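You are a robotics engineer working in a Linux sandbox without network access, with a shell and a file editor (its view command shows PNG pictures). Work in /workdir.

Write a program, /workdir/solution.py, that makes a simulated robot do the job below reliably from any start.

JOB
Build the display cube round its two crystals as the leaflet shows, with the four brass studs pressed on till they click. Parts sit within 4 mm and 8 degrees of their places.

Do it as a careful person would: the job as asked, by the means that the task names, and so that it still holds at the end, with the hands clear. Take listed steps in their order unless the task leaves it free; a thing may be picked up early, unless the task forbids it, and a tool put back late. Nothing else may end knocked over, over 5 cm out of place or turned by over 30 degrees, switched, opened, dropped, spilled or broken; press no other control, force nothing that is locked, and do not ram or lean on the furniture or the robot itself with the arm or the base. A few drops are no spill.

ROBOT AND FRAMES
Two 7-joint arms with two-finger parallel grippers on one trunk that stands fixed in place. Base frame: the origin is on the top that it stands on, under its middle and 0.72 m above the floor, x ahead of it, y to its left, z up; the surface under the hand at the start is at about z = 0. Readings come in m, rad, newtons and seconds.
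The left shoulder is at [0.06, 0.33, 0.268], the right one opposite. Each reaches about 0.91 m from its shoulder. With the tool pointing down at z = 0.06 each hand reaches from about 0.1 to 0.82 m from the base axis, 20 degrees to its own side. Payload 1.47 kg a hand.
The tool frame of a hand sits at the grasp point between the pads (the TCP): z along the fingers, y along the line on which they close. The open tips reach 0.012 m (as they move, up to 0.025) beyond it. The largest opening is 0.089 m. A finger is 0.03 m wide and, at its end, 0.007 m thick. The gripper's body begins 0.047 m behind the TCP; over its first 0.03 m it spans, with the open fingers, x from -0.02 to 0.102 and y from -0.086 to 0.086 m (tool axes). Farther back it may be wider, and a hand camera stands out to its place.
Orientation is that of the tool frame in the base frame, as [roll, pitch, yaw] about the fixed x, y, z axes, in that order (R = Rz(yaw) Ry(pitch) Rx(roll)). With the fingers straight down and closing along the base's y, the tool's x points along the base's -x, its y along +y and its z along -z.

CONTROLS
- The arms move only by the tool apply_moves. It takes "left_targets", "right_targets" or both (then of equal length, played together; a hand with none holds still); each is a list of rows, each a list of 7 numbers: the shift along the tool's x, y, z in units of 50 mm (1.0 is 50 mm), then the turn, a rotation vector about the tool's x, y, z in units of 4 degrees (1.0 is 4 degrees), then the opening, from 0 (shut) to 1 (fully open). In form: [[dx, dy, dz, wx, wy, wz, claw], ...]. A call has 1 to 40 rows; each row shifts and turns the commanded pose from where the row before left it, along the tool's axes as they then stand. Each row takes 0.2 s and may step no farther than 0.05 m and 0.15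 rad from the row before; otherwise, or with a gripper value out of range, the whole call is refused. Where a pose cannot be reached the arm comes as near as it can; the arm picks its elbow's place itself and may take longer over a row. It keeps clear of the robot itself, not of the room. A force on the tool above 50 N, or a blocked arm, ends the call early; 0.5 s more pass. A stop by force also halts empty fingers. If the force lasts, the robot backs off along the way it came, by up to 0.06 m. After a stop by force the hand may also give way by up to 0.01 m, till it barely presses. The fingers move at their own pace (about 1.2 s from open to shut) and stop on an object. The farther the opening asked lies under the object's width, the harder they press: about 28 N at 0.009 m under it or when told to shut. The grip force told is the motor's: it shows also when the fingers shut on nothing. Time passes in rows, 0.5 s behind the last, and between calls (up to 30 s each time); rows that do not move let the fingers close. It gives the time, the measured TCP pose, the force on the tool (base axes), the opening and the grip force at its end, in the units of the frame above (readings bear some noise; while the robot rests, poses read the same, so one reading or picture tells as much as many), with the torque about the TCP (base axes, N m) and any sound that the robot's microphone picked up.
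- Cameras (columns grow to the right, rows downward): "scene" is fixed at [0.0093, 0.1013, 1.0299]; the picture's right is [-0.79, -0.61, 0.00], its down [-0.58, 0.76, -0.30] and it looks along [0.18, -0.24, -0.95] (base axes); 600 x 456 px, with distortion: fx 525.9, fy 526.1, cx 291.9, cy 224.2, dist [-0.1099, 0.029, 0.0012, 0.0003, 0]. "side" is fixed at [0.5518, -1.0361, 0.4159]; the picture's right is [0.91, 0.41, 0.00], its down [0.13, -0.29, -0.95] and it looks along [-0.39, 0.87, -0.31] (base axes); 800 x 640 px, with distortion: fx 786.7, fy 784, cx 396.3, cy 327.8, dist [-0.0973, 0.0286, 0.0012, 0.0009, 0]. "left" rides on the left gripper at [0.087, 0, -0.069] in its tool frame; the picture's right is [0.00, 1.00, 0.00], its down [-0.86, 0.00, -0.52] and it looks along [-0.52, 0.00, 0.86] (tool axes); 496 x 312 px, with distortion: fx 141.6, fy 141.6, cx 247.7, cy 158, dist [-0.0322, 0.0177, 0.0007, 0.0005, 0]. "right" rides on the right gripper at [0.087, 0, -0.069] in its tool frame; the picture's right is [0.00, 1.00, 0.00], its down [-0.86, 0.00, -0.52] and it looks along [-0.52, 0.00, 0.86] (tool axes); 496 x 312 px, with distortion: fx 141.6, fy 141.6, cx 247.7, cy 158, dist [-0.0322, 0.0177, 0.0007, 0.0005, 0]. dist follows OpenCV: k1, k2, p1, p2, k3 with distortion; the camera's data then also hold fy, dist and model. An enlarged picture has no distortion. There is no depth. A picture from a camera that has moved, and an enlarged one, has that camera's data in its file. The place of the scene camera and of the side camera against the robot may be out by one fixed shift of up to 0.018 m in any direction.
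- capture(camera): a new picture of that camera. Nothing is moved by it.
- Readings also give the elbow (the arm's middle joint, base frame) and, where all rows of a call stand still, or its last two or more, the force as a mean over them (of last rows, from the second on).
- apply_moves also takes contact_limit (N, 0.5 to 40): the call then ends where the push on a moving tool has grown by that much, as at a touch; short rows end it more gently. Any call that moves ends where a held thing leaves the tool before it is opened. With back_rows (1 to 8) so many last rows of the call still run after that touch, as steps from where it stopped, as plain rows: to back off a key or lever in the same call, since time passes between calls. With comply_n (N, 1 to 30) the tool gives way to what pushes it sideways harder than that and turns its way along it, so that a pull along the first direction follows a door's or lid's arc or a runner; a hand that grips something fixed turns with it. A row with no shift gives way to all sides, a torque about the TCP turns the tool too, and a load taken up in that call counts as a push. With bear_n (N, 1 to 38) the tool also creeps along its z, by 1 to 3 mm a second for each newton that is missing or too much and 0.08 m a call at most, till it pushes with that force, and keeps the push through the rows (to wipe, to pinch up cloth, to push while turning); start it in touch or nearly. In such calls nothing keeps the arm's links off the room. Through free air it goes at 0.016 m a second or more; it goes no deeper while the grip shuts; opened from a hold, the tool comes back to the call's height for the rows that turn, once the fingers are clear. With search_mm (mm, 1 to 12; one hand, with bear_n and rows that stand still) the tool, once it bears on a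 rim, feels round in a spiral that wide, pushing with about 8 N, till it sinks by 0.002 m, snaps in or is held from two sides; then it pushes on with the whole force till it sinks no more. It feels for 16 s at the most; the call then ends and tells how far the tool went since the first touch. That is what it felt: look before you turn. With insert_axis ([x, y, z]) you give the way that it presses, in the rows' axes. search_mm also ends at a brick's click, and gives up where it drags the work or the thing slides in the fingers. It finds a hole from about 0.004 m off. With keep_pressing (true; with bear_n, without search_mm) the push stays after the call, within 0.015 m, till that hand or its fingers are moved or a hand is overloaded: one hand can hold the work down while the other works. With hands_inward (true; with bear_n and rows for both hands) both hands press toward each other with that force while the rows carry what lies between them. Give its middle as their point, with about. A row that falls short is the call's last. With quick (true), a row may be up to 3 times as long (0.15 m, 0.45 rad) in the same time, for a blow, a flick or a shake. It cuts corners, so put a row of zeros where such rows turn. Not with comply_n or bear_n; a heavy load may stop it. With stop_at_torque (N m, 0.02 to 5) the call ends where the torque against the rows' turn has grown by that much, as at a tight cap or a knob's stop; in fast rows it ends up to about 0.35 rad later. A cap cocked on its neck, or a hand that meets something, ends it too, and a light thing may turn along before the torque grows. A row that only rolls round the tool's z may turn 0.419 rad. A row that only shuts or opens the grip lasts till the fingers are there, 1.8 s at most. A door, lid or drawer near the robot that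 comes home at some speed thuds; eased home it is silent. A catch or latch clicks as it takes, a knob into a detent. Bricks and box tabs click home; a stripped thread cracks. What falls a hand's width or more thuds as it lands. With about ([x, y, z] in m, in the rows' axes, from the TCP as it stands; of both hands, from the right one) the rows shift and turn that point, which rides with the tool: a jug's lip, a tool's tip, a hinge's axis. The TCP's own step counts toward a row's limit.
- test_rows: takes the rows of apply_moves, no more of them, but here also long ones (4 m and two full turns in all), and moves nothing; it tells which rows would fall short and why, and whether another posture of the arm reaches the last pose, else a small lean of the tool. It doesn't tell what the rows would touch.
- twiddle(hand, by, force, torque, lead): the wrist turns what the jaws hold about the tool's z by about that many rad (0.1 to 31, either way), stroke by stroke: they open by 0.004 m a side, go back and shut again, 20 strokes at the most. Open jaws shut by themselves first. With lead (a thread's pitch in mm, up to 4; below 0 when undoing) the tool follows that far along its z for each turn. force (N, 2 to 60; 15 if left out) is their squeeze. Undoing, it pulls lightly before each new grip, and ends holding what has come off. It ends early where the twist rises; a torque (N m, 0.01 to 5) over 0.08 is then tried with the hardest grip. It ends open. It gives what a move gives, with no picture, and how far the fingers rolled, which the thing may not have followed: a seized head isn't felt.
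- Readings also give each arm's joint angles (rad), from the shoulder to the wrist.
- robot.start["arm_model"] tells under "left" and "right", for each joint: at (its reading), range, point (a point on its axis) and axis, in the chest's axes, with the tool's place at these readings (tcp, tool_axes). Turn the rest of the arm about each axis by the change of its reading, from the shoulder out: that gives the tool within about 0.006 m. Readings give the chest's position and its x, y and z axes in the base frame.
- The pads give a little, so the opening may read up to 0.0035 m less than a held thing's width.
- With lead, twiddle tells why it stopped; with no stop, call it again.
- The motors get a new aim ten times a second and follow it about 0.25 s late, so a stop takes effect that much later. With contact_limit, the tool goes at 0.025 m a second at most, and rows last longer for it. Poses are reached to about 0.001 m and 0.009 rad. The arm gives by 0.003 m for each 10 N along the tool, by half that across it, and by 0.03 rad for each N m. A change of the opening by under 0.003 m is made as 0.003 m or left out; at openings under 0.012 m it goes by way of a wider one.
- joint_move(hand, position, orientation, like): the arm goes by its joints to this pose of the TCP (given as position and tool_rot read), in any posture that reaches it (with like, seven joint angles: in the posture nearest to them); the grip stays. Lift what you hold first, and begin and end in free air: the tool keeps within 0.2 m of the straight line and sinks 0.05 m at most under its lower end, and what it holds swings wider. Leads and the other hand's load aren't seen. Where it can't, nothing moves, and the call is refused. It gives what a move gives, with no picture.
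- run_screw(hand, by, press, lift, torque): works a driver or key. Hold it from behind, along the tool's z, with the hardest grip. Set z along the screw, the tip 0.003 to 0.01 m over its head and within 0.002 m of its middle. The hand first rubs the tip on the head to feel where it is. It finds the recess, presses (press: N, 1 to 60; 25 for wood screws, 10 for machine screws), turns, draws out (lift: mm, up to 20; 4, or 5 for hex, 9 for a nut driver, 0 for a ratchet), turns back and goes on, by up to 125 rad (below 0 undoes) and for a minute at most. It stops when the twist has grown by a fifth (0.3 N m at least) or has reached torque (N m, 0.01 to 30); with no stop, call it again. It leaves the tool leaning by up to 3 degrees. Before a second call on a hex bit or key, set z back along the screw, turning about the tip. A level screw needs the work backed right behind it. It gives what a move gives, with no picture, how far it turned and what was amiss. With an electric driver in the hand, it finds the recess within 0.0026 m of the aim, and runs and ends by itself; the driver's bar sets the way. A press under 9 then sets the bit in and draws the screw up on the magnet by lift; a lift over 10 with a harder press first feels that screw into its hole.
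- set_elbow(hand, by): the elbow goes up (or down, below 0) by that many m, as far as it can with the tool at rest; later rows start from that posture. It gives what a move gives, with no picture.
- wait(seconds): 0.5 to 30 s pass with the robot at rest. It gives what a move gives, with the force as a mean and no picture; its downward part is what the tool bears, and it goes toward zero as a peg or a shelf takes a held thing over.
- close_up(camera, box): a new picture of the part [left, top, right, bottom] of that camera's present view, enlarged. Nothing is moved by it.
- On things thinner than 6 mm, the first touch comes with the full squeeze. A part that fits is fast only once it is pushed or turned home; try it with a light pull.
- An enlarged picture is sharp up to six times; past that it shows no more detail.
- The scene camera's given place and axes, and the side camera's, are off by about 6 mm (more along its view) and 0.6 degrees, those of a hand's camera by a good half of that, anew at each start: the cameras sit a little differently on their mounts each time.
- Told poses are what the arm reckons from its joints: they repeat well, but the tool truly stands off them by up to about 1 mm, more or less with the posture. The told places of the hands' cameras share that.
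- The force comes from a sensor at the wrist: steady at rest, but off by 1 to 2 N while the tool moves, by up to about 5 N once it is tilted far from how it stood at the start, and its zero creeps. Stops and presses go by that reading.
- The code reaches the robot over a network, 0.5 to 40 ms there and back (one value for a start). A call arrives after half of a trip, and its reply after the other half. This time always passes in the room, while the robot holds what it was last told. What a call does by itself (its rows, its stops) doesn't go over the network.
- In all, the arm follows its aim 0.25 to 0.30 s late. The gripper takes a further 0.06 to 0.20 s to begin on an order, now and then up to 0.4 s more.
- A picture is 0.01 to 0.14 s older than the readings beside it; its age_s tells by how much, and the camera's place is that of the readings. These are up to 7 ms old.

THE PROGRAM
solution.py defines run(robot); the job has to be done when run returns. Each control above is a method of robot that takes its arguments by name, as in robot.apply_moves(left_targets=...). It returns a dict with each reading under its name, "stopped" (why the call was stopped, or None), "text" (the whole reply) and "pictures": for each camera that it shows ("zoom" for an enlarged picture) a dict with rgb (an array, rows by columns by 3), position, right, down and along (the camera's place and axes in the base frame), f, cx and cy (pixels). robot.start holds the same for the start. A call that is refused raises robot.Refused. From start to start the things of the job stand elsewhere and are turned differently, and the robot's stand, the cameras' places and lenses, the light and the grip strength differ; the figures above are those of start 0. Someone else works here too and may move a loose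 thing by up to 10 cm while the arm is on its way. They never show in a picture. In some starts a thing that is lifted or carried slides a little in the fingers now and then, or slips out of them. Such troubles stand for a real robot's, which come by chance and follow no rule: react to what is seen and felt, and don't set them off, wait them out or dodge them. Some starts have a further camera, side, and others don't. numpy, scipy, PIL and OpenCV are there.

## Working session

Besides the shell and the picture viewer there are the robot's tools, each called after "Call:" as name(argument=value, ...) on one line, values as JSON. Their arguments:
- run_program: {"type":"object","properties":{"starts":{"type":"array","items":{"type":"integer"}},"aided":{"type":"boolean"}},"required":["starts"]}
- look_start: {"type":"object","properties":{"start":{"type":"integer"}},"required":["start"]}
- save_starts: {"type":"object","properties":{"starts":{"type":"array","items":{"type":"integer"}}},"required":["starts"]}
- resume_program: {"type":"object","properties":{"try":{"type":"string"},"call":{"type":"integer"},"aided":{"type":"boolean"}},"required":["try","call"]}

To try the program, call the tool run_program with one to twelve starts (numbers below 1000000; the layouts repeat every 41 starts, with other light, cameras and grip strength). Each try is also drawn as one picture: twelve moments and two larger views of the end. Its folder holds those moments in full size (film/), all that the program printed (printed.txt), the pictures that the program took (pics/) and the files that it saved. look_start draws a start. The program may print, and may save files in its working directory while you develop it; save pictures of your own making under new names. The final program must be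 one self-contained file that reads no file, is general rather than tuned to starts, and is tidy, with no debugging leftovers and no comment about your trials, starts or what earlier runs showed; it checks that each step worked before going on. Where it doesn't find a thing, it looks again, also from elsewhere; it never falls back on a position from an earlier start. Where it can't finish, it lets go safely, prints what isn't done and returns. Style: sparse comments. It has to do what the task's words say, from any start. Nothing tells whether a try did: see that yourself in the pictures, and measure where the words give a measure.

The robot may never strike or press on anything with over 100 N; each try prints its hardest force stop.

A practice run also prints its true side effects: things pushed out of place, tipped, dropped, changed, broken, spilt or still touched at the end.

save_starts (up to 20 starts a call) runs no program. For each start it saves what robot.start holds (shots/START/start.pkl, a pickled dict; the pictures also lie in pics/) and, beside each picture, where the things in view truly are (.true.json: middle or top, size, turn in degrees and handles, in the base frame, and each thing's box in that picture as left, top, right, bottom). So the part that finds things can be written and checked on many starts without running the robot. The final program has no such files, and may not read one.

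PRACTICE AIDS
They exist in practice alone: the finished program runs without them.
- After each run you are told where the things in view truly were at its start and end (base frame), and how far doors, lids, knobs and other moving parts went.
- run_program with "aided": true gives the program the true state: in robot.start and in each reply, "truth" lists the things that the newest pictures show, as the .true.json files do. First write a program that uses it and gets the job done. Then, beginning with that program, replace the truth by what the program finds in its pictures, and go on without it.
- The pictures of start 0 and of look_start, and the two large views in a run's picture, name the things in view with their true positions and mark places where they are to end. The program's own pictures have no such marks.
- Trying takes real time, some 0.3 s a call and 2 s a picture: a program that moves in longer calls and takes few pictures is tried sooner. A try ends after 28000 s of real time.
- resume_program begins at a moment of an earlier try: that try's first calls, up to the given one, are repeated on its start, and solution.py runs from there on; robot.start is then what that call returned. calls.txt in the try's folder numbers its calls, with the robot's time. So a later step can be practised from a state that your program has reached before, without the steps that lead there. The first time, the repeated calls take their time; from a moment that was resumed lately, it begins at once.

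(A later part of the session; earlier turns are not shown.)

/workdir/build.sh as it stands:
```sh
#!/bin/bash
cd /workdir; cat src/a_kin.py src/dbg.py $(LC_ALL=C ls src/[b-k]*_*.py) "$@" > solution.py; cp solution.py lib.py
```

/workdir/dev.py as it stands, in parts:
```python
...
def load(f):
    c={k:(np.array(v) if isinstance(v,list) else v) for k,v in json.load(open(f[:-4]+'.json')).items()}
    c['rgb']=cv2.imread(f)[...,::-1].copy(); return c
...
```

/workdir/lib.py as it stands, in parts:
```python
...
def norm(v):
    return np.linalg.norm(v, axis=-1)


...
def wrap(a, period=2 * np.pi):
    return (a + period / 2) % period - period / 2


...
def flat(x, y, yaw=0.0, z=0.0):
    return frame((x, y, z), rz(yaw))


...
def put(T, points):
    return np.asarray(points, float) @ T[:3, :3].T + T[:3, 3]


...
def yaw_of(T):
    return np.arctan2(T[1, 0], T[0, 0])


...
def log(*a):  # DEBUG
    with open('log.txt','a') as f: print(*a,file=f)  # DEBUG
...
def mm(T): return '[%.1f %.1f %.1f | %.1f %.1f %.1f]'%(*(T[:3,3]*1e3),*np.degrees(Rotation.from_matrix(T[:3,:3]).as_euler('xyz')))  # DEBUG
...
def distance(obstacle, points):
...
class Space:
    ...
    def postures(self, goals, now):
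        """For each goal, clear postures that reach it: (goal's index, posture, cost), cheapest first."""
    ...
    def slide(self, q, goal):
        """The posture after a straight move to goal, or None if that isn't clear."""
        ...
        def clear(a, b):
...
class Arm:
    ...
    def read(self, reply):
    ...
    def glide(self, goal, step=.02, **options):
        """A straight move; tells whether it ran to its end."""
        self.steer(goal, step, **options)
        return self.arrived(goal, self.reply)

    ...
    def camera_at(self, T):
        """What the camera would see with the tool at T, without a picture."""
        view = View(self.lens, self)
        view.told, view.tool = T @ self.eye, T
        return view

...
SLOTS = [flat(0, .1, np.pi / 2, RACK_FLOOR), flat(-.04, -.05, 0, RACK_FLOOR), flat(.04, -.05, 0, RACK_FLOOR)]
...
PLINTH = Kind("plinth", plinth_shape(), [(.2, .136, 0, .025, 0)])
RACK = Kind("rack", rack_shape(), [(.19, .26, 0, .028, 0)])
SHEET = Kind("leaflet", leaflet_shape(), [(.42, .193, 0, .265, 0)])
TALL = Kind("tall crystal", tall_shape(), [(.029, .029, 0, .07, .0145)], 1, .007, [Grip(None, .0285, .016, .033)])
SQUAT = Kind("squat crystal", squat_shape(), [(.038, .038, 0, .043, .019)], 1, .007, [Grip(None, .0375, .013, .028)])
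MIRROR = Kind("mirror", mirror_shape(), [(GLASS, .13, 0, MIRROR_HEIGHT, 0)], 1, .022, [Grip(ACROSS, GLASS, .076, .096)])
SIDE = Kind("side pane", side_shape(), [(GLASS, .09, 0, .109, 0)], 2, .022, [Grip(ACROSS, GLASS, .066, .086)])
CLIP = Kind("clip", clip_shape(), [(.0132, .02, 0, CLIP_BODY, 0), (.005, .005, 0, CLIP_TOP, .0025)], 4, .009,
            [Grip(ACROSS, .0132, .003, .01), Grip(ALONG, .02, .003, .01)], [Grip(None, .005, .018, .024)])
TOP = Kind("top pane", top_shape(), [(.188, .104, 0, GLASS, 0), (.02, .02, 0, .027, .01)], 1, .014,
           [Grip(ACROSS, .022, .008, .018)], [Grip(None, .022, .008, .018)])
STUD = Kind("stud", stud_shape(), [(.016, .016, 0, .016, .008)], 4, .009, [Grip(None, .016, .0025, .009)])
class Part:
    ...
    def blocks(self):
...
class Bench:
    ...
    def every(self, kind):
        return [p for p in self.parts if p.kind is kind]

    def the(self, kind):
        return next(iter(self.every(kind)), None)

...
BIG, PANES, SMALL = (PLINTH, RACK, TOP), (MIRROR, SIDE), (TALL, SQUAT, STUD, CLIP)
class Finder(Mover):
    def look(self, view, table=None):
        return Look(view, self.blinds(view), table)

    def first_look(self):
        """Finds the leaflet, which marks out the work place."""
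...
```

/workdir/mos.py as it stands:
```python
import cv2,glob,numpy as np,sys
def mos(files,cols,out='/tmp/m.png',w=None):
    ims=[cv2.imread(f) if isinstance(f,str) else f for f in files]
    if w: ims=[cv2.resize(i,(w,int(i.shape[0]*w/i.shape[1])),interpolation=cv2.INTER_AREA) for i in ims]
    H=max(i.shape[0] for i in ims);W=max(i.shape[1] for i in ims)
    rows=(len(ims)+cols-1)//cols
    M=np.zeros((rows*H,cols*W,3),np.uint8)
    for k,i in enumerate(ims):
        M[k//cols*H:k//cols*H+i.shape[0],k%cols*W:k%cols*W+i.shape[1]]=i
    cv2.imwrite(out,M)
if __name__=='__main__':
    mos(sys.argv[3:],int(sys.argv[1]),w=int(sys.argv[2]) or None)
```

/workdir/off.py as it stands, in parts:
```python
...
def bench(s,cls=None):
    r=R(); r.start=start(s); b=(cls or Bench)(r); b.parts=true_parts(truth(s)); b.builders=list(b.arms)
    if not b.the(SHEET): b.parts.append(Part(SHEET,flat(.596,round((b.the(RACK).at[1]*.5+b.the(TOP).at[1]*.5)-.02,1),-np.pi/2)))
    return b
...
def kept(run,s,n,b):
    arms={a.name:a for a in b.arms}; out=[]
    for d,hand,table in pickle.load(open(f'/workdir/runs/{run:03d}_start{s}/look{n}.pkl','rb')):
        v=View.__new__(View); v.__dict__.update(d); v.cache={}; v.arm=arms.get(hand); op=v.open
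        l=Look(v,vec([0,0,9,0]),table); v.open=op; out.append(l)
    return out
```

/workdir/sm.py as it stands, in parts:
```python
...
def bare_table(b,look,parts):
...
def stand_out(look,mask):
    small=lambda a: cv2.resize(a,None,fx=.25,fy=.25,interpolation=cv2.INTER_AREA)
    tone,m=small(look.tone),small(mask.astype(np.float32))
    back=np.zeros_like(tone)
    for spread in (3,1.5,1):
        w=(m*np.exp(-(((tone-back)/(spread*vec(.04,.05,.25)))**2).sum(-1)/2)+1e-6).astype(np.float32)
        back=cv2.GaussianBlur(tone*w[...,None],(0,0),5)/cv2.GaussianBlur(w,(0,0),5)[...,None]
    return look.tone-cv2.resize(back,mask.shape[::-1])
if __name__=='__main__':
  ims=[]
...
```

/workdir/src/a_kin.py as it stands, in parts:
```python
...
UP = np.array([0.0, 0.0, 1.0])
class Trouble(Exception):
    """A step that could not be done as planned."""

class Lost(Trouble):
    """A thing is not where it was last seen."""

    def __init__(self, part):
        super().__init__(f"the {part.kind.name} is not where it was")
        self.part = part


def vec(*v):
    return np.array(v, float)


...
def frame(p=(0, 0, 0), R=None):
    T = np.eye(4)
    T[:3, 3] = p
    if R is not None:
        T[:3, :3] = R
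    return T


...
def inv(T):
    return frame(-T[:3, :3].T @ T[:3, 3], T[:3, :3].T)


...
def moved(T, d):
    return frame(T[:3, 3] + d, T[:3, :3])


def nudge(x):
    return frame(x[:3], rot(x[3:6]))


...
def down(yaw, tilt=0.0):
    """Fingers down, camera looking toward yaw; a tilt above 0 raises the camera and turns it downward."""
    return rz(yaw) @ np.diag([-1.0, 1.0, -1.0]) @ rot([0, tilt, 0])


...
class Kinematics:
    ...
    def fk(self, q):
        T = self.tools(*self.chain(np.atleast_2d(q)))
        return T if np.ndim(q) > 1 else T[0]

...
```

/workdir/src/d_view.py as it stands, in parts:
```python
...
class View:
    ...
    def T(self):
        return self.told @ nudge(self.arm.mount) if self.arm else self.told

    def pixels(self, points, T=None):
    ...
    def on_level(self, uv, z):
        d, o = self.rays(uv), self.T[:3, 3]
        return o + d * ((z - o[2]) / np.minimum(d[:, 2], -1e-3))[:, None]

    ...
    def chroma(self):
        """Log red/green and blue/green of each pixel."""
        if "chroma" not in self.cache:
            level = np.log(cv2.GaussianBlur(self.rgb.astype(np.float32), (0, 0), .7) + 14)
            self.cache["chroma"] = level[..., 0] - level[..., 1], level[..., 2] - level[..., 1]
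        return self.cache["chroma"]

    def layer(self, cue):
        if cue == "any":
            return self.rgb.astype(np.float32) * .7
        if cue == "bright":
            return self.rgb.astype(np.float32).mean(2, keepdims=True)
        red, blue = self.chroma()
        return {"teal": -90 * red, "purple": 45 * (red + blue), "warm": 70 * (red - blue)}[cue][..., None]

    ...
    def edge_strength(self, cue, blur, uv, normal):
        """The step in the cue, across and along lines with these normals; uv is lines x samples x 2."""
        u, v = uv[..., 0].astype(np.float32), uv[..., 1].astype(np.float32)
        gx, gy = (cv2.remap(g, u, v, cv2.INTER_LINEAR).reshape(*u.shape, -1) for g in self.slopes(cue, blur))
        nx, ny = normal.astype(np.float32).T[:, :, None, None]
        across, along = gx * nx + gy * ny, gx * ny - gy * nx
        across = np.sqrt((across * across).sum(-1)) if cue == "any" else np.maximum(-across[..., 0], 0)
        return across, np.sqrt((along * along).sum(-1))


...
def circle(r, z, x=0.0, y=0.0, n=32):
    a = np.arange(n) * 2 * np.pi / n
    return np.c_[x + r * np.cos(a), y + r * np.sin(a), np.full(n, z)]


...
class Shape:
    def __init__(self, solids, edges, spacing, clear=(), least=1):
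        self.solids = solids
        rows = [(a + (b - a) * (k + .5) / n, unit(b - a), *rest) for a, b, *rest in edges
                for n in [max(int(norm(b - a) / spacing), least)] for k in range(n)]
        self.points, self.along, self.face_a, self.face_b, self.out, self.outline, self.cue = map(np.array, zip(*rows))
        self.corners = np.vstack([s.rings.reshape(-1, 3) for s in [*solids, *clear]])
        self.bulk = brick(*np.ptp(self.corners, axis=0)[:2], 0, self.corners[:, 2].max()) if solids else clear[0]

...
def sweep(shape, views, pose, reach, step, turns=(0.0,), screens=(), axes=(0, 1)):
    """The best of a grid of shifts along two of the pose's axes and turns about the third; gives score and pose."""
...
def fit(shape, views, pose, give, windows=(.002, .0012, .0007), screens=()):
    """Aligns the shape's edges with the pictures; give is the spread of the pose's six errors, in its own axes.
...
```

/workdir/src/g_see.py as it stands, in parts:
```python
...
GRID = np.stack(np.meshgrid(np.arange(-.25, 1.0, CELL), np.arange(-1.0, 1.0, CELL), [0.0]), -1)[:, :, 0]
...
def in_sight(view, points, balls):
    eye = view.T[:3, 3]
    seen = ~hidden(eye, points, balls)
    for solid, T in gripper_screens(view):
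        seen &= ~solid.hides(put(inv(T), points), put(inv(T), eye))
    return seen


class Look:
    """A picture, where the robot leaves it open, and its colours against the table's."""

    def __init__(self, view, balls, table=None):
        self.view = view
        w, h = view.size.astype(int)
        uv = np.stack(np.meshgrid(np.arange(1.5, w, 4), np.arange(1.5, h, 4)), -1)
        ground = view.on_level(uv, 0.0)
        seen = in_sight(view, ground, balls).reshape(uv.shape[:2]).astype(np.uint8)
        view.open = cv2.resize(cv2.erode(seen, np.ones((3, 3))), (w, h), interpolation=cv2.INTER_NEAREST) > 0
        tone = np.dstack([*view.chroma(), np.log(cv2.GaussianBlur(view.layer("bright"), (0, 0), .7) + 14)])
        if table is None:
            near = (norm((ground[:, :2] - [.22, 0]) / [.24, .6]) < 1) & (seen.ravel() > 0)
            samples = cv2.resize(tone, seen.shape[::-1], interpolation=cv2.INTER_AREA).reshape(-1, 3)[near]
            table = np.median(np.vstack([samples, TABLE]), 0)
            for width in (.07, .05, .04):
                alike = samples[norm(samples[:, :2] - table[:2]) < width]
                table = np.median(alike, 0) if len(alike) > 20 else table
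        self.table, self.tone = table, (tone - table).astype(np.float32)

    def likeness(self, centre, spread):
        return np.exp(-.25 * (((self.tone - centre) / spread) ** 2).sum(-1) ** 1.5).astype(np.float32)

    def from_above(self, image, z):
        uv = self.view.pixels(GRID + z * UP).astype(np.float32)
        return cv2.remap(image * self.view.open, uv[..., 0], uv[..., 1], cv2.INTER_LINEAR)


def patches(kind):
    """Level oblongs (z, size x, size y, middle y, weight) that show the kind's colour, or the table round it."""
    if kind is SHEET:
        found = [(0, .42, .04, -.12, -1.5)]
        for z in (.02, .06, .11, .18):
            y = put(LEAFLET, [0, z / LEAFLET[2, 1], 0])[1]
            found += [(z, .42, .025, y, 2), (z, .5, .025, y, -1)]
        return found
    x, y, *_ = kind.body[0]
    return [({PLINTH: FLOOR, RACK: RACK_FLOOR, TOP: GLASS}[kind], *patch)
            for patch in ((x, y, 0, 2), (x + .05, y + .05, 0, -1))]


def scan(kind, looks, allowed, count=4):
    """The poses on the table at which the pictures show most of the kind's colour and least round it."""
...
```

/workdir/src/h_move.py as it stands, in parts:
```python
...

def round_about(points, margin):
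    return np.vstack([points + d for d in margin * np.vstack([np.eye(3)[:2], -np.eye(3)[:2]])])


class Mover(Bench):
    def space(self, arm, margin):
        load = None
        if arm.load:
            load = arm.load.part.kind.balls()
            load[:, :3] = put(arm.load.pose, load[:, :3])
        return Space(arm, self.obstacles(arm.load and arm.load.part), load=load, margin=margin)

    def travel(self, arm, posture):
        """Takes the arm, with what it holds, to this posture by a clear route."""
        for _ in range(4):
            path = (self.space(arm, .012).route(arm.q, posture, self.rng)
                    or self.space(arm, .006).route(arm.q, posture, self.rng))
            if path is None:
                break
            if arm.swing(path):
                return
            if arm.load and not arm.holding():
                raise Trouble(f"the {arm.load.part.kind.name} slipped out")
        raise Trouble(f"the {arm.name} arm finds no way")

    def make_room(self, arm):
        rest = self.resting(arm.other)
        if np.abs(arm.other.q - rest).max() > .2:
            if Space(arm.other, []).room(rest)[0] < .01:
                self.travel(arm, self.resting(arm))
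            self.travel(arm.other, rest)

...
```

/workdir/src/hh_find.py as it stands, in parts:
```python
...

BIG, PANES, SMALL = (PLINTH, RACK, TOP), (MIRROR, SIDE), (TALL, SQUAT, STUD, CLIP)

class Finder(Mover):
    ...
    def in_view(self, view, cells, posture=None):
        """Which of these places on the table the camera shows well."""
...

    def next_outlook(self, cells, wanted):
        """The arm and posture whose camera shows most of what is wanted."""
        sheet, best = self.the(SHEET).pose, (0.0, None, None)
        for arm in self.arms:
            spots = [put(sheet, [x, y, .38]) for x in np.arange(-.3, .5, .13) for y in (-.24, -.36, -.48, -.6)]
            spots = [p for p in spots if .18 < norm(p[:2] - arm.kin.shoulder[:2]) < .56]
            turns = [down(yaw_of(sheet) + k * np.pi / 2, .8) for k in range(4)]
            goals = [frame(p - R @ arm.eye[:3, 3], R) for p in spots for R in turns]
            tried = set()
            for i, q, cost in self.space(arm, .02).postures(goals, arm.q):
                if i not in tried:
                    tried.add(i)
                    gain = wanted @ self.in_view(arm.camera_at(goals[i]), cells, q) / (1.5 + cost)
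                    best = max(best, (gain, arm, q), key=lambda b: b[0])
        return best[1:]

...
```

View /tmp/m.png

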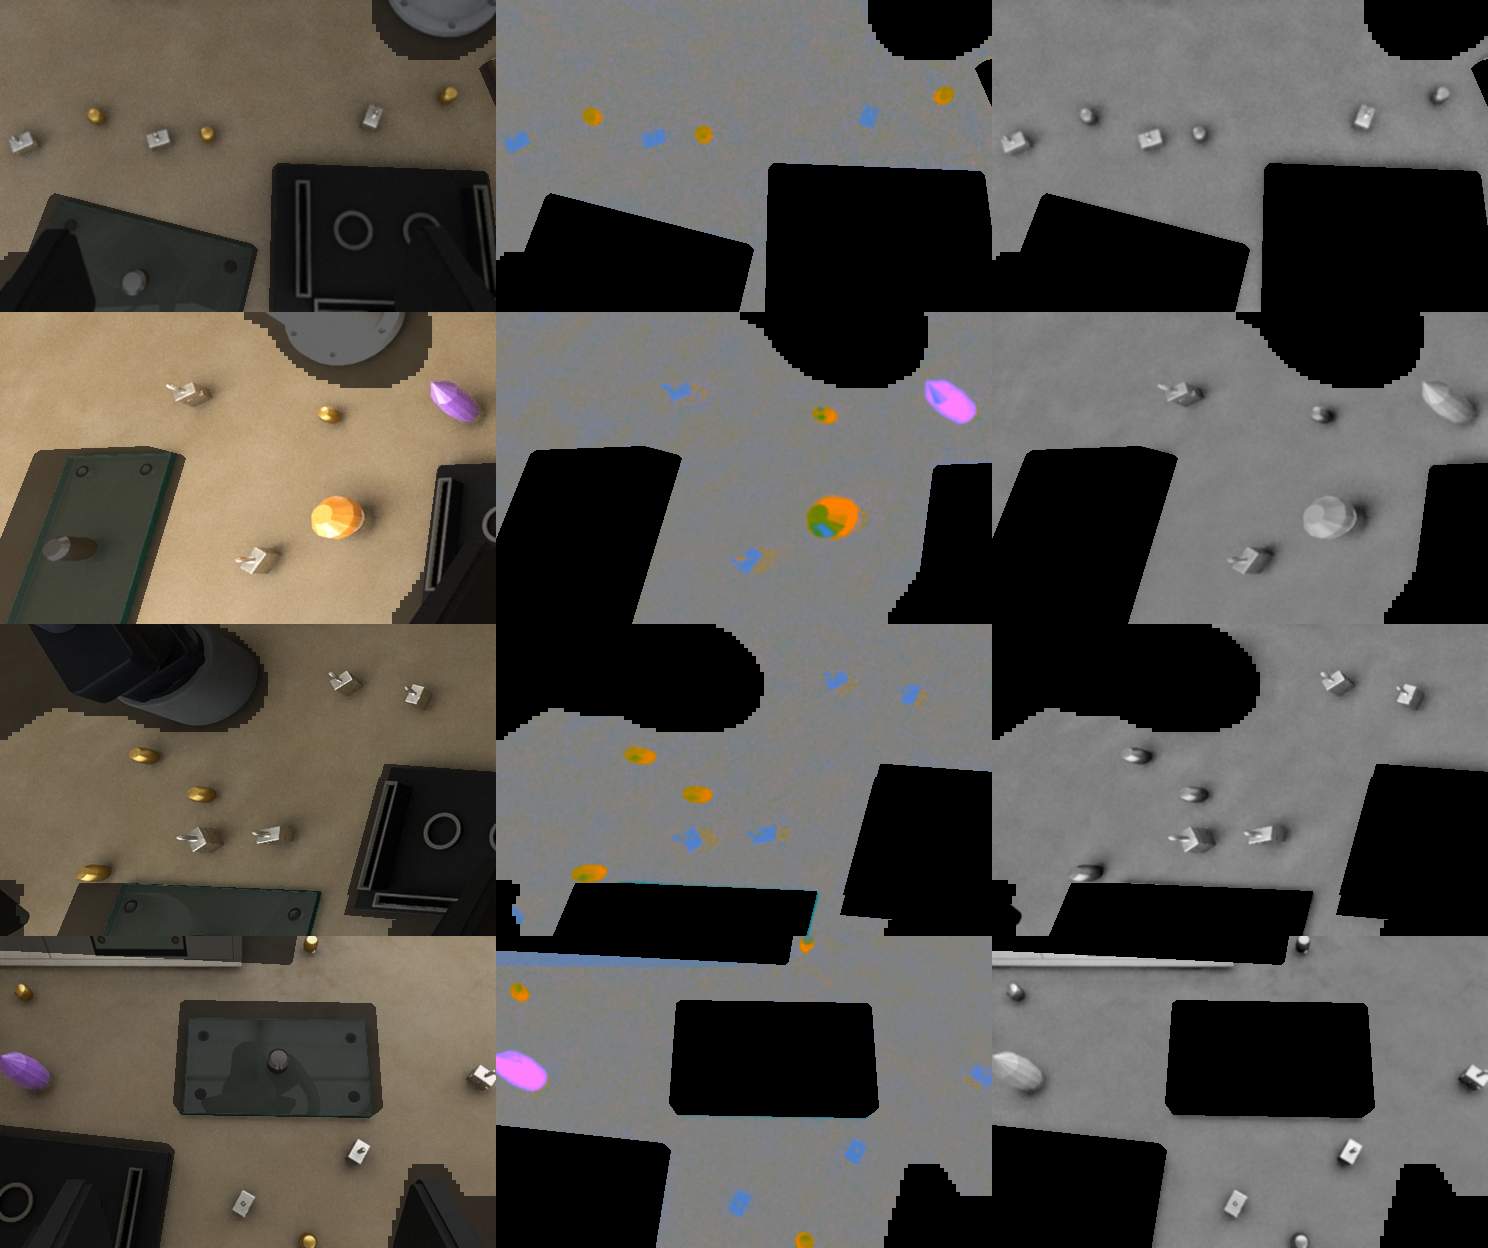

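```bash
cd /workdir; cat > sm2.py <<'EOF'
from sm import *
def tints(d):
    red,blue,bright=np.moveaxis(cv2.GaussianBlur(d,(0,0),1),-1,0)
    purple=(blue>.3)&(red>.08)
    return {TALL:purple,STUD:red-blue>.22,CLIP:(blue-red>.11)&(blue+red<.25)&(blue+red>-.06)&(bright>-.35)}
def cands(b,look,big):
    view=look.view; m=bare_table(b,look,big); d=stand_out(look,m); out=[]
    for kind,img in tints(d).items():
        n,lab,st,cen=cv2.connectedComponentsWithStats(cv2.morphologyEx((img&(m>0)).astype(np.uint8),cv2.MORPH_CLOSE,np.ones((3,3))))
        for i in range(1,n):
            at=view.on_level(cen[i],.012)[0]; px=(at-view.T[:3,3])@view.T[:3,2]/view.f[0]
            area=st[i,4]*px*px*1e6
            if area<50: continue
            k=SQUAT if kind is STUD and area>650 else kind
            at=view.on_level(cen[i],k.height*.55)[0]
            sc,p=sweep(k.shape,[view],flat(*at[:2]),.008,.001,[0] if k.round else np.radians(np.arange(0,180,10)))
            p,q=fit(k.shape,[view],p,(.002,.002,1e-5,1e-5,1e-5,1e-5 if k.round else .1),(.002,.0015))
            sil=np.zeros_like(m)
            for s in k.shape.solids: cv2.fillConvexPoly(sil,cv2.convexHull(view.pixels(put(p,s.rings.reshape(-1,3))).round().astype(np.int32)),1)
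            blob=lab==i
            out.append((k,p,area,sc,q,(blob&(sil>0)).sum()/blob.sum(),(blob&(sil>0)).sum()/max(sil.sum(),1),(m&sil).sum()/max(sil.sum(),1),px))
    return out
if __name__=='__main__':
  rows=[]
  for s in map(int,sys.argv[1:]):
    b=bench(s,Finder); true=b.parts; b.parts=[]; b.first_look(); big=b.parts+[p for p in true if p.kind not in SMALL and p.kind is not SHEET]; t0=time.time()
    for n in range(4):
        o=kept(16,s,n,b)
        for j,l in enumerate(o[1:]):
            for k,p,*f in cands(b,l,big):
                e,t=min(((norm(t.at[:2]-p[:2,3]),i) for i,t in enumerate(true) if t.kind is k),default=(1,-1))
                rows.append((s,n,j,SMALL.index(k),t,e,np.degrees(wrap(yaw_of(p)-yaw_of(true[t].pose),np.pi)),*p[:2,3],*f))
    print(s,len([p for p in true if p.kind in SMALL]),time.time()-t0)
  np.save('/tmp/sm%s.npy'%sys.argv[1],rows)
EOF
(python3 sm2.py 1 3 6 7 11 13 & python3 sm2.py 15 18 21 24 29 36; wait); python3 - <<'EOF'
import numpy as np
np.set_printoptions(precision=2,suppress=True,linewidth=170)
R=np.vstack([np.load('/tmp/sm1.npy'),np.load('/tmp/sm15.npy')])
for k,name in enumerate('tall squat stud clip'.split()):
    r=R[R[:,3]==k]; ok=r[:,5]<.016
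    print(name,ok.sum(),(~ok).sum())
    print('true  area sc q inblob fill open px\n',np.percentile(r[ok][:,9:]*[1,1,1,1,1,1,1e3],[2,10,50,90],axis=0), 'err',np.percentile(r[ok,5]*1e3,[50,90,99]))
    f=r[~ok]; f=f[np.argsort(-f[:,11]*f[:,12])][:8]
    print('false\n',f[:,[0,1,2,5,7,8,9,10,11,12,13,14]])
EOF
```

```text
15 10 4.087278842926025
18 10 2.757308006286621
21 10 2.8864355087280273
24 10 2.937272310256958
29 10 2.4881341457366943
36 10 3.381804943084717
1 10 2.960996389389038
3 10 3.7271289825439453
6 10 2.5831491947174072
7 10 2.973165988922119
11 10 3.782031536102295
13 10 3.244018077850342
tall 56 2
true  area sc q inblob fill open px
 [[ 106.38    0.07    0.14    0.87    0.14    0.16    0.83]
 [ 288.12    0.18    0.26    0.96    0.27    0.4     0.86]
 [1007.94    0.63    0.88    1.      0.81    1.      0.97]
 [1605.14    0.7     1.      1.      0.89    1.      1.09]] err [ 5.39 10.46 14.85]
false
 [[ 24.     0.     6.     0.02   0.36   0.26 114.32   0.09   0.26   1.     0.07   0.58]
 [  3.     2.     3.     0.03   0.43   0.23 109.65   0.09   0.     1.     0.11   0.86]]
squat 45 0
true  area sc q inblob fill open px
 [[ 692.37    0.37    0.24    0.91    0.39    0.56    0.85]
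 [ 828.62    0.44    0.57    0.92    0.61    0.79    0.86]
 [1295.73    0.72    0.84    0.96    0.82    1.      0.96]
 [1765.45    0.78    0.97    0.97    0.96    1.      1.09]] err [4.99 7.67 8.21]
false
 []
stud 185 29
true  area sc q inblob fill open px
 [[ 70.23   0.35   0.53   0.95   0.36   0.37   0.82]
 [155.3    0.56   0.71   0.98   0.57   0.98   0.89]
 [255.71   0.66   0.88   1.     0.86   1.     1.01]
 [332.28   0.74   0.96   1.     0.92   1.     1.12]] err [ 4.35  8.93 12.49]
false
 [[  7.     0.     1.     0.26   0.43   0.19 180.18   0.48   0.76   0.71   0.99   1.  ]
 [ 11.     1.     2.     0.43   0.55   0.48 296.01   0.32   0.49   0.9    0.88   0.89]
 [ 24.     1.     1.     0.08   0.37   0.3  186.61   0.41   0.52   0.59   0.32   0.32]
 [ 24.     1.     3.     0.08   0.37   0.3  185.57   0.38   0.51   0.58   0.32   0.32]
 [ 29.     0.     5.     0.19   0.45   0.05 217.01   0.4    0.45   0.63   0.42   0.44]
 [  1.     0.     0.     0.2    0.12   0.21 518.16   0.42   0.55   0.49   1.     1.  ]
 [ 15.     2.     0.     0.36   0.45   0.54 635.14   0.42   0.6    0.38   1.     1.  ]
 [ 21.     2.     3.     0.07   0.39  -0.09 314.17   0.41   0.33   0.6    0.83   1.  ]]
clip 186 106
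true  area sc q inblob fill open px
 [[ 79.22   0.38   0.46   0.89   0.19   0.59   0.84]
 [161.12   0.49   0.69   0.92   0.32   0.99   0.89]
 [282.62   0.59   0.78   0.98   0.55   1.     1.  ]
 [339.62   0.73   0.85   1.     0.86   1.     1.09]] err [ 4.02  8.62 12.42]
false
 [[  7.     0.     2.     0.06   0.24  -0.17 109.25   0.33   0.62   0.94   0.2    0.21]
 [  7.     0.     3.     0.06   0.24  -0.17  94.6    0.28   0.63   0.93   0.18   0.18]
 [  7.     1.     0.     0.23  -0.05  -0.16  87.78   0.23   0.58   0.97   0.15   0.34]
 [ 15.     2.     3.     0.31   0.49   0.51 390.23   0.34   0.57   0.95   0.57   0.77]
 [ 15.     3.     3.     0.1    0.21   0.3   69.14   0.23   0.52   1.     0.18   0.42]
 [ 11.     3.     5.     0.08   0.48  -0.    91.77   0.32   0.52   1.     0.22   0.57]
 [ 15.     2.     4.     0.24   0.48   0.11  68.65   0.39   0.52   1.     0.16   0.79]
 [  1.     0.     3.     0.17   0.14   0.21  96.3    0.52   0.51   1.     0.19   1.  ]]
```

```bash
cd /workdir; python3 - <<'EOF'
s=open('src/g_see.py').read()
s=s.replace('''class Look:
    """A picture, where the robot leaves it open, and its colours against the table's."""

    def __init__(self, view, balls, table=None):
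        self.view = view
        w, h = view.size.astype(int)
        uv = np.stack(np.meshgrid(np.arange(1.5, w, 4), np.arange(1.5, h, 4)), -1)
        ground = view.on_level(uv, 0.0)
        seen = in_sight(view, ground, balls).reshape(uv.shape[:2]).astype(np.uint8)
        view.open = cv2.resize(cv2.erode(seen, np.ones((3, 3))), (w, h), interpolation=cv2.INTER_NEAREST) > 0
        tone = np.dstack([*view.chroma(), np.log(cv2.GaussianBlur(view.layer("bright"), (0, 0), .7) + 14)])
        if table is None:
            near = (norm((ground[:, :2] - [.22, 0]) / [.24, .6]) < 1) & (seen.ravel() > 0)
            samples = cv2.resize(tone, seen.shape[::-1], interpolation=cv2.INTER_AREA).reshape(-1, 3)[near]
''','''def silhouette(view, solids, pose, margin=0.0):
    mask = np.zeros(view.rgb.shape[:2], np.uint8)
    for solid in solids:
        points = round_about(put(pose, solid.rings.reshape(-1, 3)), margin)
        if (put(inv(view.T), points)[:, 2] > .01).all():
            cv2.fillConvexPoly(mask, cv2.convexHull(view.pixels(points).round().astype(np.int32)), 1)
    return mask > 0


class Look:
    """A picture, where the robot leaves it open, and its colours against the table's."""

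    def __init__(self, view, balls, table=None):
        self.view = view
        uv = np.stack(np.meshgrid(*[np.arange(1.5, n, 4) for n in view.size]), -1)
        self.ground = view.on_level(uv, 0.0).reshape(*uv.shape[:2], 3)
        seen = in_sight(view, self.ground.reshape(-1, 3), balls).reshape(uv.shape[:2])
        view.open = self.fine(cv2.erode(seen.astype(np.float32), np.ones((3, 3)))) > .5
        tone = np.dstack([*view.chroma(), np.log(cv2.GaussianBlur(view.layer("bright"), (0, 0), .7) + 14)])
        if table is None:
            samples = self.coarse(tone)[seen & (norm((self.ground[..., :2] - [.22, 0]) / [.24, .6]) < 1)]
''')
s=s.replace('''    def likeness(self''','''    def fine(self, image):
        return cv2.resize(image.astype(np.float32), self.view.rgb.shape[1::-1])

    def coarse(self, image):
        return cv2.resize(image.astype(np.float32), self.ground.shape[1::-1], interpolation=cv2.INTER_AREA)

    def likeness(self''')
s=s.replace('''def patches(kind):''','''    def blobs(self, bare):
        """Patches of the bare table that differ in colour from what is round them: kind, pixels, area."""
        tone, share, table = self.coarse(self.tone), self.coarse(bare), 0
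        for spread in (3, 1.5, 1):
            weight = share * np.exp(-norm((tone - table) / vec(.04, .05, .25) / spread) ** 2 / 2) + 1e-6
            table = cv2.GaussianBlur(tone * weight[..., None], (0, 0), 5) / cv2.GaussianBlur(weight, (0, 0), 5)[..., None]
        red, blue, bright = np.moveaxis(cv2.GaussianBlur(self.tone - self.fine(table), (0, 0), 1), -1, 0)
        tints = {TALL: (blue > .3) & (red > .08), STUD: red - blue > .22,
                 CLIP: (blue - red > .11) & (np.abs(blue + red - .1) < .16) & (bright > -.35)}
        for kind, tint in tints.items():
            tint = cv2.morphologyEx((tint & bare).astype(np.uint8), cv2.MORPH_CLOSE, np.ones((3, 3)))
            _, labels, stats, middles = cv2.connectedComponentsWithStats(tint)
            depths = put(inv(self.view.T), self.view.on_level(middles, .012))[:, 2]
            areas = stats[:, cv2.CC_STAT_AREA] * (depths / self.view.f[0]) ** 2
            for k in np.flatnonzero((areas[1:] > 6e-5) & (areas[1:] < 3e-3)) + 1:
                yield SQUAT if kind is STUD and areas[k] > 6.5e-4 else kind, labels == k, middles[k]


def patches(kind):''').replace('''INTER_LINEAR)


    def blobs''','''INTER_LINEAR)

    def blobs''').replace("kind, pixels, area.","kind, pixels, middle.")
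s+='''

Sighting = namedtuple("Sighting", "merit kind pose")


def align(kind, views, pose, reach, step, turns=(0,)):
    """Seeks a part that stands upright near pose, by its edges; turns are in degrees."""
    score, pose = sweep(kind.shape, views, pose, reach, step, np.radians(turns))
    give = (2 * step, 2 * step, 1e-5, 1e-5, 1e-5, 1e-5 if kind.round else .06)
    pose, quality = fit(kind.shape, views, pose, give, (.001 + 1.2 * step, .0008 + .7 * step, .001 + .5 * step))
    return Sighting(score * quality, kind, pose)
'''
open('src/g_see.py','w').write(s)

s=open('src/h_move.py').read()
a=s.index('def round_about'); b=s.index('class Mover')
ra=s[a:b]; s=s[:a]+s[b:]
s=s.replace('''    def make_room(self, arm):''','''    def rise(self, arm):
        """Takes the hand straight up from among the things, as far as that is clear."""
        for height in (.2, .16, .12):
            goal = moved(arm.T, (height - arm.T[2, 3]) * UP)
            if height > arm.T[2, 3] + .01 and self.space(arm, 0).slide(arm.q, goal) is not None:
                arm.glide(goal)
                return

    def make_room(self, arm):''')
open('src/h_move.py','w').write(s)
s=open('src/a_kin.py').read()
s=s.replace('def nudge(x):',ra+'def nudge(x):')
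open('src/a_kin.py','w').write(s)

s=open('src/hh_find.py').read()
s=s.replace("BIG, PANES, SMALL = (PLINTH, RACK, TOP), (MIRROR, SIDE), (TALL, SQUAT, STUD, CLIP)","BIG, PANES, SMALL = (PLINTH, RACK, TOP), (MIRROR, SIDE), (TALL, SQUAT, STUD, CLIP)")
a=s.index('    def next_outlook')
s=s[:a]+'''    def next_outlook(self, cells, wanted, used):
        """The arm and posture whose camera shows most of what is wanted, from a place not used yet."""
        sheet, best = self.the(SHEET).pose, (0.0, None, None)
        for arm in self.arms:
            spots = [put(sheet, [x, y, .38]) for x in np.arange(-.3, .5, .13) for y in (-.24, -.36, -.48, -.6)]
            spots = [p for p in spots if .18 < norm(p[:2] - arm.kin.shoulder[:2]) < .56
                     and all(norm(p - eye) > .05 for eye in used)]
            turns = [down(yaw_of(sheet) + k * np.pi / 2, .8) for k in range(4)]
            goals = [frame(p - R @ arm.eye[:3, 3], R) for p in spots for R in turns]
            tried = set()
            for i, q, cost in self.space(arm, .02).postures(goals, arm.q) if goals else ():
                if i not in tried:
                    tried.add(i)
                    gain = wanted @ self.in_view(arm.camera_at(goals[i]), cells, q) / (1.5 + cost)
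                    best = max(best, (gain, arm, q), key=lambda b: b[0])
        return best[1:]

    def look_round(self, near=None):
        """Pictures of the work place from one outlook after another: the whole view and its enlarged parts."""
        x, y = np.meshgrid(np.arange(-.42, .56, .025), np.arange(-.68, -.04, .025))
        cells = put(self.the(SHEET).pose, np.c_[x.ravel(), y.ravel(), np.full(x.size, .005)])
        cells = cells[np.min([distance(b, cells) for b in self.stand + self.the(SHEET).blocks()], 0) > 0]
        wanted, used = np.where(cells[:, 0] > -.02, 1.0, .2), []
        if near is not None:
            wanted *= np.where(norm(cells[:, :2] - near[:2]) < .14, 1, .03)
        for arm in self.arms:
            self.rise(arm)
        for _ in range(9):
            arm, posture = self.next_outlook(cells, wanted, used)
            if arm is None:
                return
            used.append(put(arm.kin.fk(posture), arm.eye[:3, 3]))
            try:
                self.travel(arm, posture)
            except NoWay:
                continue
            whole = self.look(arm.view())
            seen = self.in_view(whole.view, cells)
            uv, size, tiles = whole.view.pixels(cells), whole.view.size * .36, []
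            least = .02 * (wanted @ seen)
            for corner in np.stack(np.meshgrid(*[[0, .32, .64]] * 2), -1).reshape(-1, 2) * whole.view.size:
                inside = seen & ((uv > corner + 2) & (uv < corner + size - 2)).all(1)
                if wanted @ inside > least:
                    tiles.append(self.look(arm.view([*map(float, corner), *map(float, corner + size)]), whole.table))
            wanted[seen] *= .15
            log("outlook", arm.name, mm(whole.view.T), len(tiles), (wanted > .5).sum(), arm.reply["time"])  # DEBUG
            yield whole, tiles

    def work_zone(self, points):
        x, y, _ = np.moveaxis(put(inv(self.the(SHEET).pose), points), -1, 0)
        return (x > -.5) & (x < .58) & (y > -.75) & (y < -.02) & (points[..., 0] > -.09)

    def spot_big(self, kind, whole, tiles):
        """Sightings of a big thing from one outlook; with the rack, those of the panes in its slots."""
        views = [tile.view for tile in tiles]
        turns = [a + b for a in (-6, -3, 0, 3, 6) for b in range(0, 360, {PLINTH: 180, RACK: 90, TOP: 360}[kind])]
        found = []
        for score, pose in scan(kind, [whole], self.work_zone(GRID), 2):
            if score > .25:
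                seen = align(kind, views, pose, .036, .004, turns)
                found.append(seen._replace(merit=seen.merit * np.sqrt(score)))
        for rack in found[:] if kind is RACK else ():
            panes = self.spot_panes(rack.pose, views)
            found += [*panes, rack._replace(merit=rack.merit + sum(p.merit for p in panes))]
        return found

    @staticmethod
    def spot_panes(rack, views):
        found = [align(kind, views, rack @ slot, .014, .002, (-3, 0, 3)) for kind, slot in zip((MIRROR, SIDE, SIDE), SLOTS)]
        return [f for f in found if f.merit > .2]

    def spot_small(self, tile):
        view = tile.view
        bare = view.open & (tile.fine(self.work_zone(tile.ground)) > .5)
        for part in self.parts:
            if part.placed or part.kind not in SMALL:
                bare &= ~silhouette(view, part.kind.shape.bodies, part.pose, .003)
        for kind, blob, middle in tile.blobs(bare):
            at = view.on_level(middle, .55 * kind.height)[0]
            seen = align(kind, [view], flat(*at[:2]), .008, .001, [0] if kind.round else range(0, 180, 10))
            shape = silhouette(view, kind.shape.solids, seen.pose)
            if shape.any() and bare[shape].mean() > .75 and blob[shape].mean() > .22:
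                yield seen._replace(merit=seen.merit * shape[blob].mean() ** 2)

    def missing(self, kinds):
        return [kind for kind in kinds if len(self.every(kind)) < kind.count]

    def adopt(self, sightings, least):
        """Takes the best sightings for parts, as long as they are short of the kit and stand free."""
        for merit, kind, pose in sorted(sightings, key=lambda s: -s.merit):
            log("   seen", kind.name, round(merit, 2), mm(pose)) if merit > .12 else 0  # DEBUG
            gap = .018 if kind in SMALL else .04
            if merit > least and self.missing([kind]) and all(
                    norm(pose[:3, 3] - p.at) > gap for p in self.parts if (p.kind in SMALL) == (kind in SMALL)):
                self.parts.append(Part(kind, pose))

    def recognise(self, outlooks):
        """Adds the missing parts from these pictures; tells whether the kit is complete then."""
        self.adopt([s for kind in self.missing(BIG) for o in outlooks for s in self.spot_big(kind, *o)], .18)
        if self.the(RACK) and self.missing(PANES):
            self.adopt([s for _, tiles in outlooks
                        for s in self.spot_panes(self.the(RACK).pose, [t.view for t in tiles])], .2)
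        if self.missing(SMALL) and not self.missing(BIG):
            self.adopt([s for _, tiles in outlooks for tile in tiles for s in self.spot_small(tile)], .28)
        return not self.missing(BIG + PANES + SMALL)
'''
open('src/hh_find.py','w').write(s)
s=open('src/d_view.py').read()
s=s.replace('''        self.solids = solids
''','''        self.solids, self.bodies = solids, [*solids, *clear]
''').replace("for s in [*solids, *clear]])","for s in self.bodies])")
open('src/d_view.py','w').write(s)
s=open('src/a_kin.py').read()
s=s.replace('''class Lost(Trouble):''','''class NoWay(Trouble):
    """An arm can't get to where it was sent."""


class Lost(Trouble):''')
open('src/a_kin.py','w').write(s)
s=open('src/h_move.py').read()
s=s.replace('raise Trouble(f"the {arm.name} arm finds no way")','raise NoWay(f"the {arm.name} arm finds no way")')
open('src/h_move.py','w').write(s)
EOF
./build.sh; cat > fr.py <<'EOF'
from off import *
lib.log=lambda *a: None
for s in map(int,sys.argv[1:]):
    b=bench(s,Finder); true=b.parts; b.parts=[]; b.first_look(); sheet=b.parts[:]; t0=time.time()
    O=[kept(16,s,n,b) for n in range(4)]; O=[(o[0],o[1:]) for o in O]
    for n in range(1,5):
        b.parts=sheet[:]; ok=b.recognise(O[:n])
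        err=[min((norm(t.at[:2]-p.at[:2]),abs(wrap(yaw_of(t.pose)-yaw_of(p.pose),2*np.pi if p.kind in(PLINTH,RACK) else np.pi))*(not p.kind.round)) for t in true if t.kind is p.kind) for p in b.parts]
        print(s,n,ok,[k.name for k in b.missing(BIG+PANES+SMALL)],' '.join('%s%.0f%s'%(p.kind.name[:2],e*1e3,'/%.0f'%(a*57.3) if a>.06 else '') for p,(e,a) in zip(b.parts,err)),'%.0fs'%(time.time()-t0),flush=True)
        if ok: break
EOF
(python3 fr.py 1 3 6 7 11 13 > /tmp/a.txt 2>&1 & python3 fr.py 15 18 21 24 29 36 > /tmp/b.txt 2>&1; wait); cat /tmp/a.txt /tmp/b.txt
```

```text
1 1 False ['stud'] le100 ra6 pl3 mi7 si4 si6 to6 st5 ta5 st5 st3 cl4 cl5 sq2 cl4 cl4 4s
1 2 True [] le100 ra4 pl3 si3 si4 mi7 to2 st5 st2 ta5 st3 cl4 cl5 sq2 cl4 cl4 st3 11s
3 1 False ['top pane', 'tall crystal', 'squat crystal', 'stud', 'clip'] le4 ra8 mi9 pl3 si11 si12 3s
3 2 False ['top pane', 'tall crystal', 'squat crystal', 'stud', 'clip'] le4 ra6 mi8 si6 si5 pl4 8s
3 3 True [] le4 ra6 si9 mi9 si6 pl3 to3 st2 st2 sq6 st0 cl3 cl1 cl2 ta5 st8 cl5 17s
6 1 False ['squat crystal', 'clip'] le170 ra5 pl5 si5 si5 to8 mi5 ta7 st7 st7 cl4 st9 cl6 st9 cl8 3s
6 2 True [] le170 ra5 si5 pl5 si6 to8 mi5 ta7 st7 st7 cl6 cl4 st9 cl5 st9 cl8 sq8 10s
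7 1 False ['top pane', 'tall crystal', 'squat crystal', 'stud', 'clip'] le5 ra9 mi4 si13 pl5 si16 3s
7 2 False ['top pane', 'tall crystal', 'squat crystal', 'stud', 'clip'] le5 ra7 mi4 si6 si5 pl7 9s
7 3 True [] le5 ra7 mi4 si6 si5 pl7 to7 ta7 st7 sq7 st8 st6 st5 cl5 cl3 cl3 cl8 19s
11 1 False ['squat crystal'] le6 ra8 mi8 si7 si6 pl6 to7 st4 st5 ta5 st5 cl6 st5 cl4 cl4 cl3 4s
11 2 False ['squat crystal'] le6 ra8 mi8 si7 si6 pl3 to7 st2 st1 ta5 st5 cl1 cl6 st5 cl4 cl3 10s
11 3 False ['squat crystal'] le6 ra8 mi8 si155/69 si7 pl3 to7 st2 st1 ta4 st5 cl1 cl6 st5 cl1 cl1 20s
11 4 False ['squat crystal'] le6 ra8 mi8 si155/69 si7 pl3 to5 st2 st1 ta4 st3 cl1 cl6 st5 cl4 cl1 33s
13 1 False ['top pane', 'tall crystal', 'squat crystal', 'stud', 'clip'] le6 ra5 mi7 si4 si5 pl5 3s
13 2 True [] le6 ra5 si3 si1 mi7 pl5 to5 st4 ta8 st7 st5 st6 cl5 cl6 cl5 cl4 sq7 10s
15 1 False ['side pane', 'tall crystal', 'stud'] le105 ra8 mi23 si4 pl6 to3 sq8 st5 st5 st6 cl6 cl10 cl7/4 cl7 4s
15 2 True [] le105 ra3 si5 mi23 si4 pl6 to7 sq8 st5 st5 st6 ta7 cl6/3 cl2 cl8 st4 cl2 10s
18 1 False ['clip'] le119 ra3 si3 si4 mi3 pl3 to2 cl2 ta3 st2 st3 st2 st3 sq2 cl0/3 cl1 4s
18 2 False ['clip'] le119 ra3 si4 si3 mi3 pl3 to2 cl2 ta3 st2 sq2 st1 st3 st2 cl1 cl1 11s
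18 3 False ['clip'] le119 ra3 si4 si3 mi3 pl3 to2 cl2 ta3 st2 sq2 st1 st3 st2 cl1 cl1 20s
18 4 False ['clip'] le119 ra3 si4 si3 mi3 pl3 to2 cl2 ta3 st2 sq2 st1 st3 st2 cl1 cl1 32s
21 1 False ['tall crystal', 'stud'] le5 ra6 pl3 si4 si5 mi6 to2 st2 sq2 cl1 cl2 st3 st2 cl2 cl2 4s
21 2 True [] le5 ra6 pl3 si4 si5 to2 mi6 cl5 st2 sq2 cl1 ta4 cl2 cl2 st3 st2 st3 9s
24 1 False ['rack', 'mirror', 'side pane', 'tall crystal', 'squat crystal', 'stud', 'clip'] le62 pl5 to5 3s
24 2 True [] le62 ra4 mi2 si8 pl5 si5 to5 sq3 ta6 st6 st7 cl13 cl6/7 st13 cl6 cl7 st12 9s
29 1 False ['squat crystal'] le1 ra6 si5 si8 mi8 pl3 to2 ta2 st2 st1 st2 st1 cl1 cl2 cl3 cl0 4s
29 2 True [] le1 ra2 si1 si2 mi1 pl2 to2 ta2 st2 st2 st1 cl2 st2 sq1 cl1 cl2 cl0 10s
36 1 False ['tall crystal', 'stud'] le1 ra8 mi10 pl8 si8 si10 to8 sq8 st8 st8 cl8 st9 cl8 cl9 cl9 4s
36 2 False ['tall crystal'] le1 ra8 mi10 pl8 si8 si10 to8 st4 sq8 st8 st8 cl8 st9 cl5 cl8 cl9 10s
36 3 True [] le1 ra8 mi10 pl8 si8 si10 to8 st4 st7 sq8 st5 st8 ta4 cl8 cl8 cl5 cl8 20s
```

```bash
cd /workdir; cat > v1.py <<'EOF'
from off import *
from mos import mos
lib.log=lambda *a: None
ims=[]
for s,k in ((11,SQUAT),(18,CLIP)):
    b=bench(s,Finder); true=b.parts; b.parts=[]; b.first_look()
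    O=[kept(16,s,n,b) for n in range(4)]; O=[(o[0],o[1:]) for o in O]; b.recognise(O)
    t=max([t for t in true if t.kind is k],key=lambda t:min([norm(t.at-p.at) for p in b.every(k)]+[9])); print(t.at,put(inv(b.the(SHEET).pose),t.at))
    n=0
    for w,T in O:
        for l in T:
            v=l.view; uv=v.pixels(t.at+.01*UP)
            if (uv>0).all() and (uv<v.size).all() and n<3:
                n+=1
                bare=v.open&(l.fine(b.work_zone(l.ground))>.5)
                for part in b.parts:
                    if part.kind not in SMALL: bare&=~silhouette(v,part.kind.shape.bodies,part.pose,.003)
                im=(v.rgb[...,::-1]*(.5+.5*bare[...,None])).astype(np.uint8).copy(); cv2.circle(im,tuple(uv.astype(int).tolist()),30,(0,0,255)); ims.append(im)
                print([(x.kind.name,round(x.merit,2)) for x in b.spot_small(l) if norm(x.pose[:3,3]-t.at)<.03])
mos(ims,3)
EOF
python3 v1.py
```

```text
[0.536 0.454 0.   ] [-0.254 -0.054  0.   ]
[]
[]
[0.39  0.199 0.   ] [ 0.2167 -0.2094  0.    ]
[]
[]
[]
```

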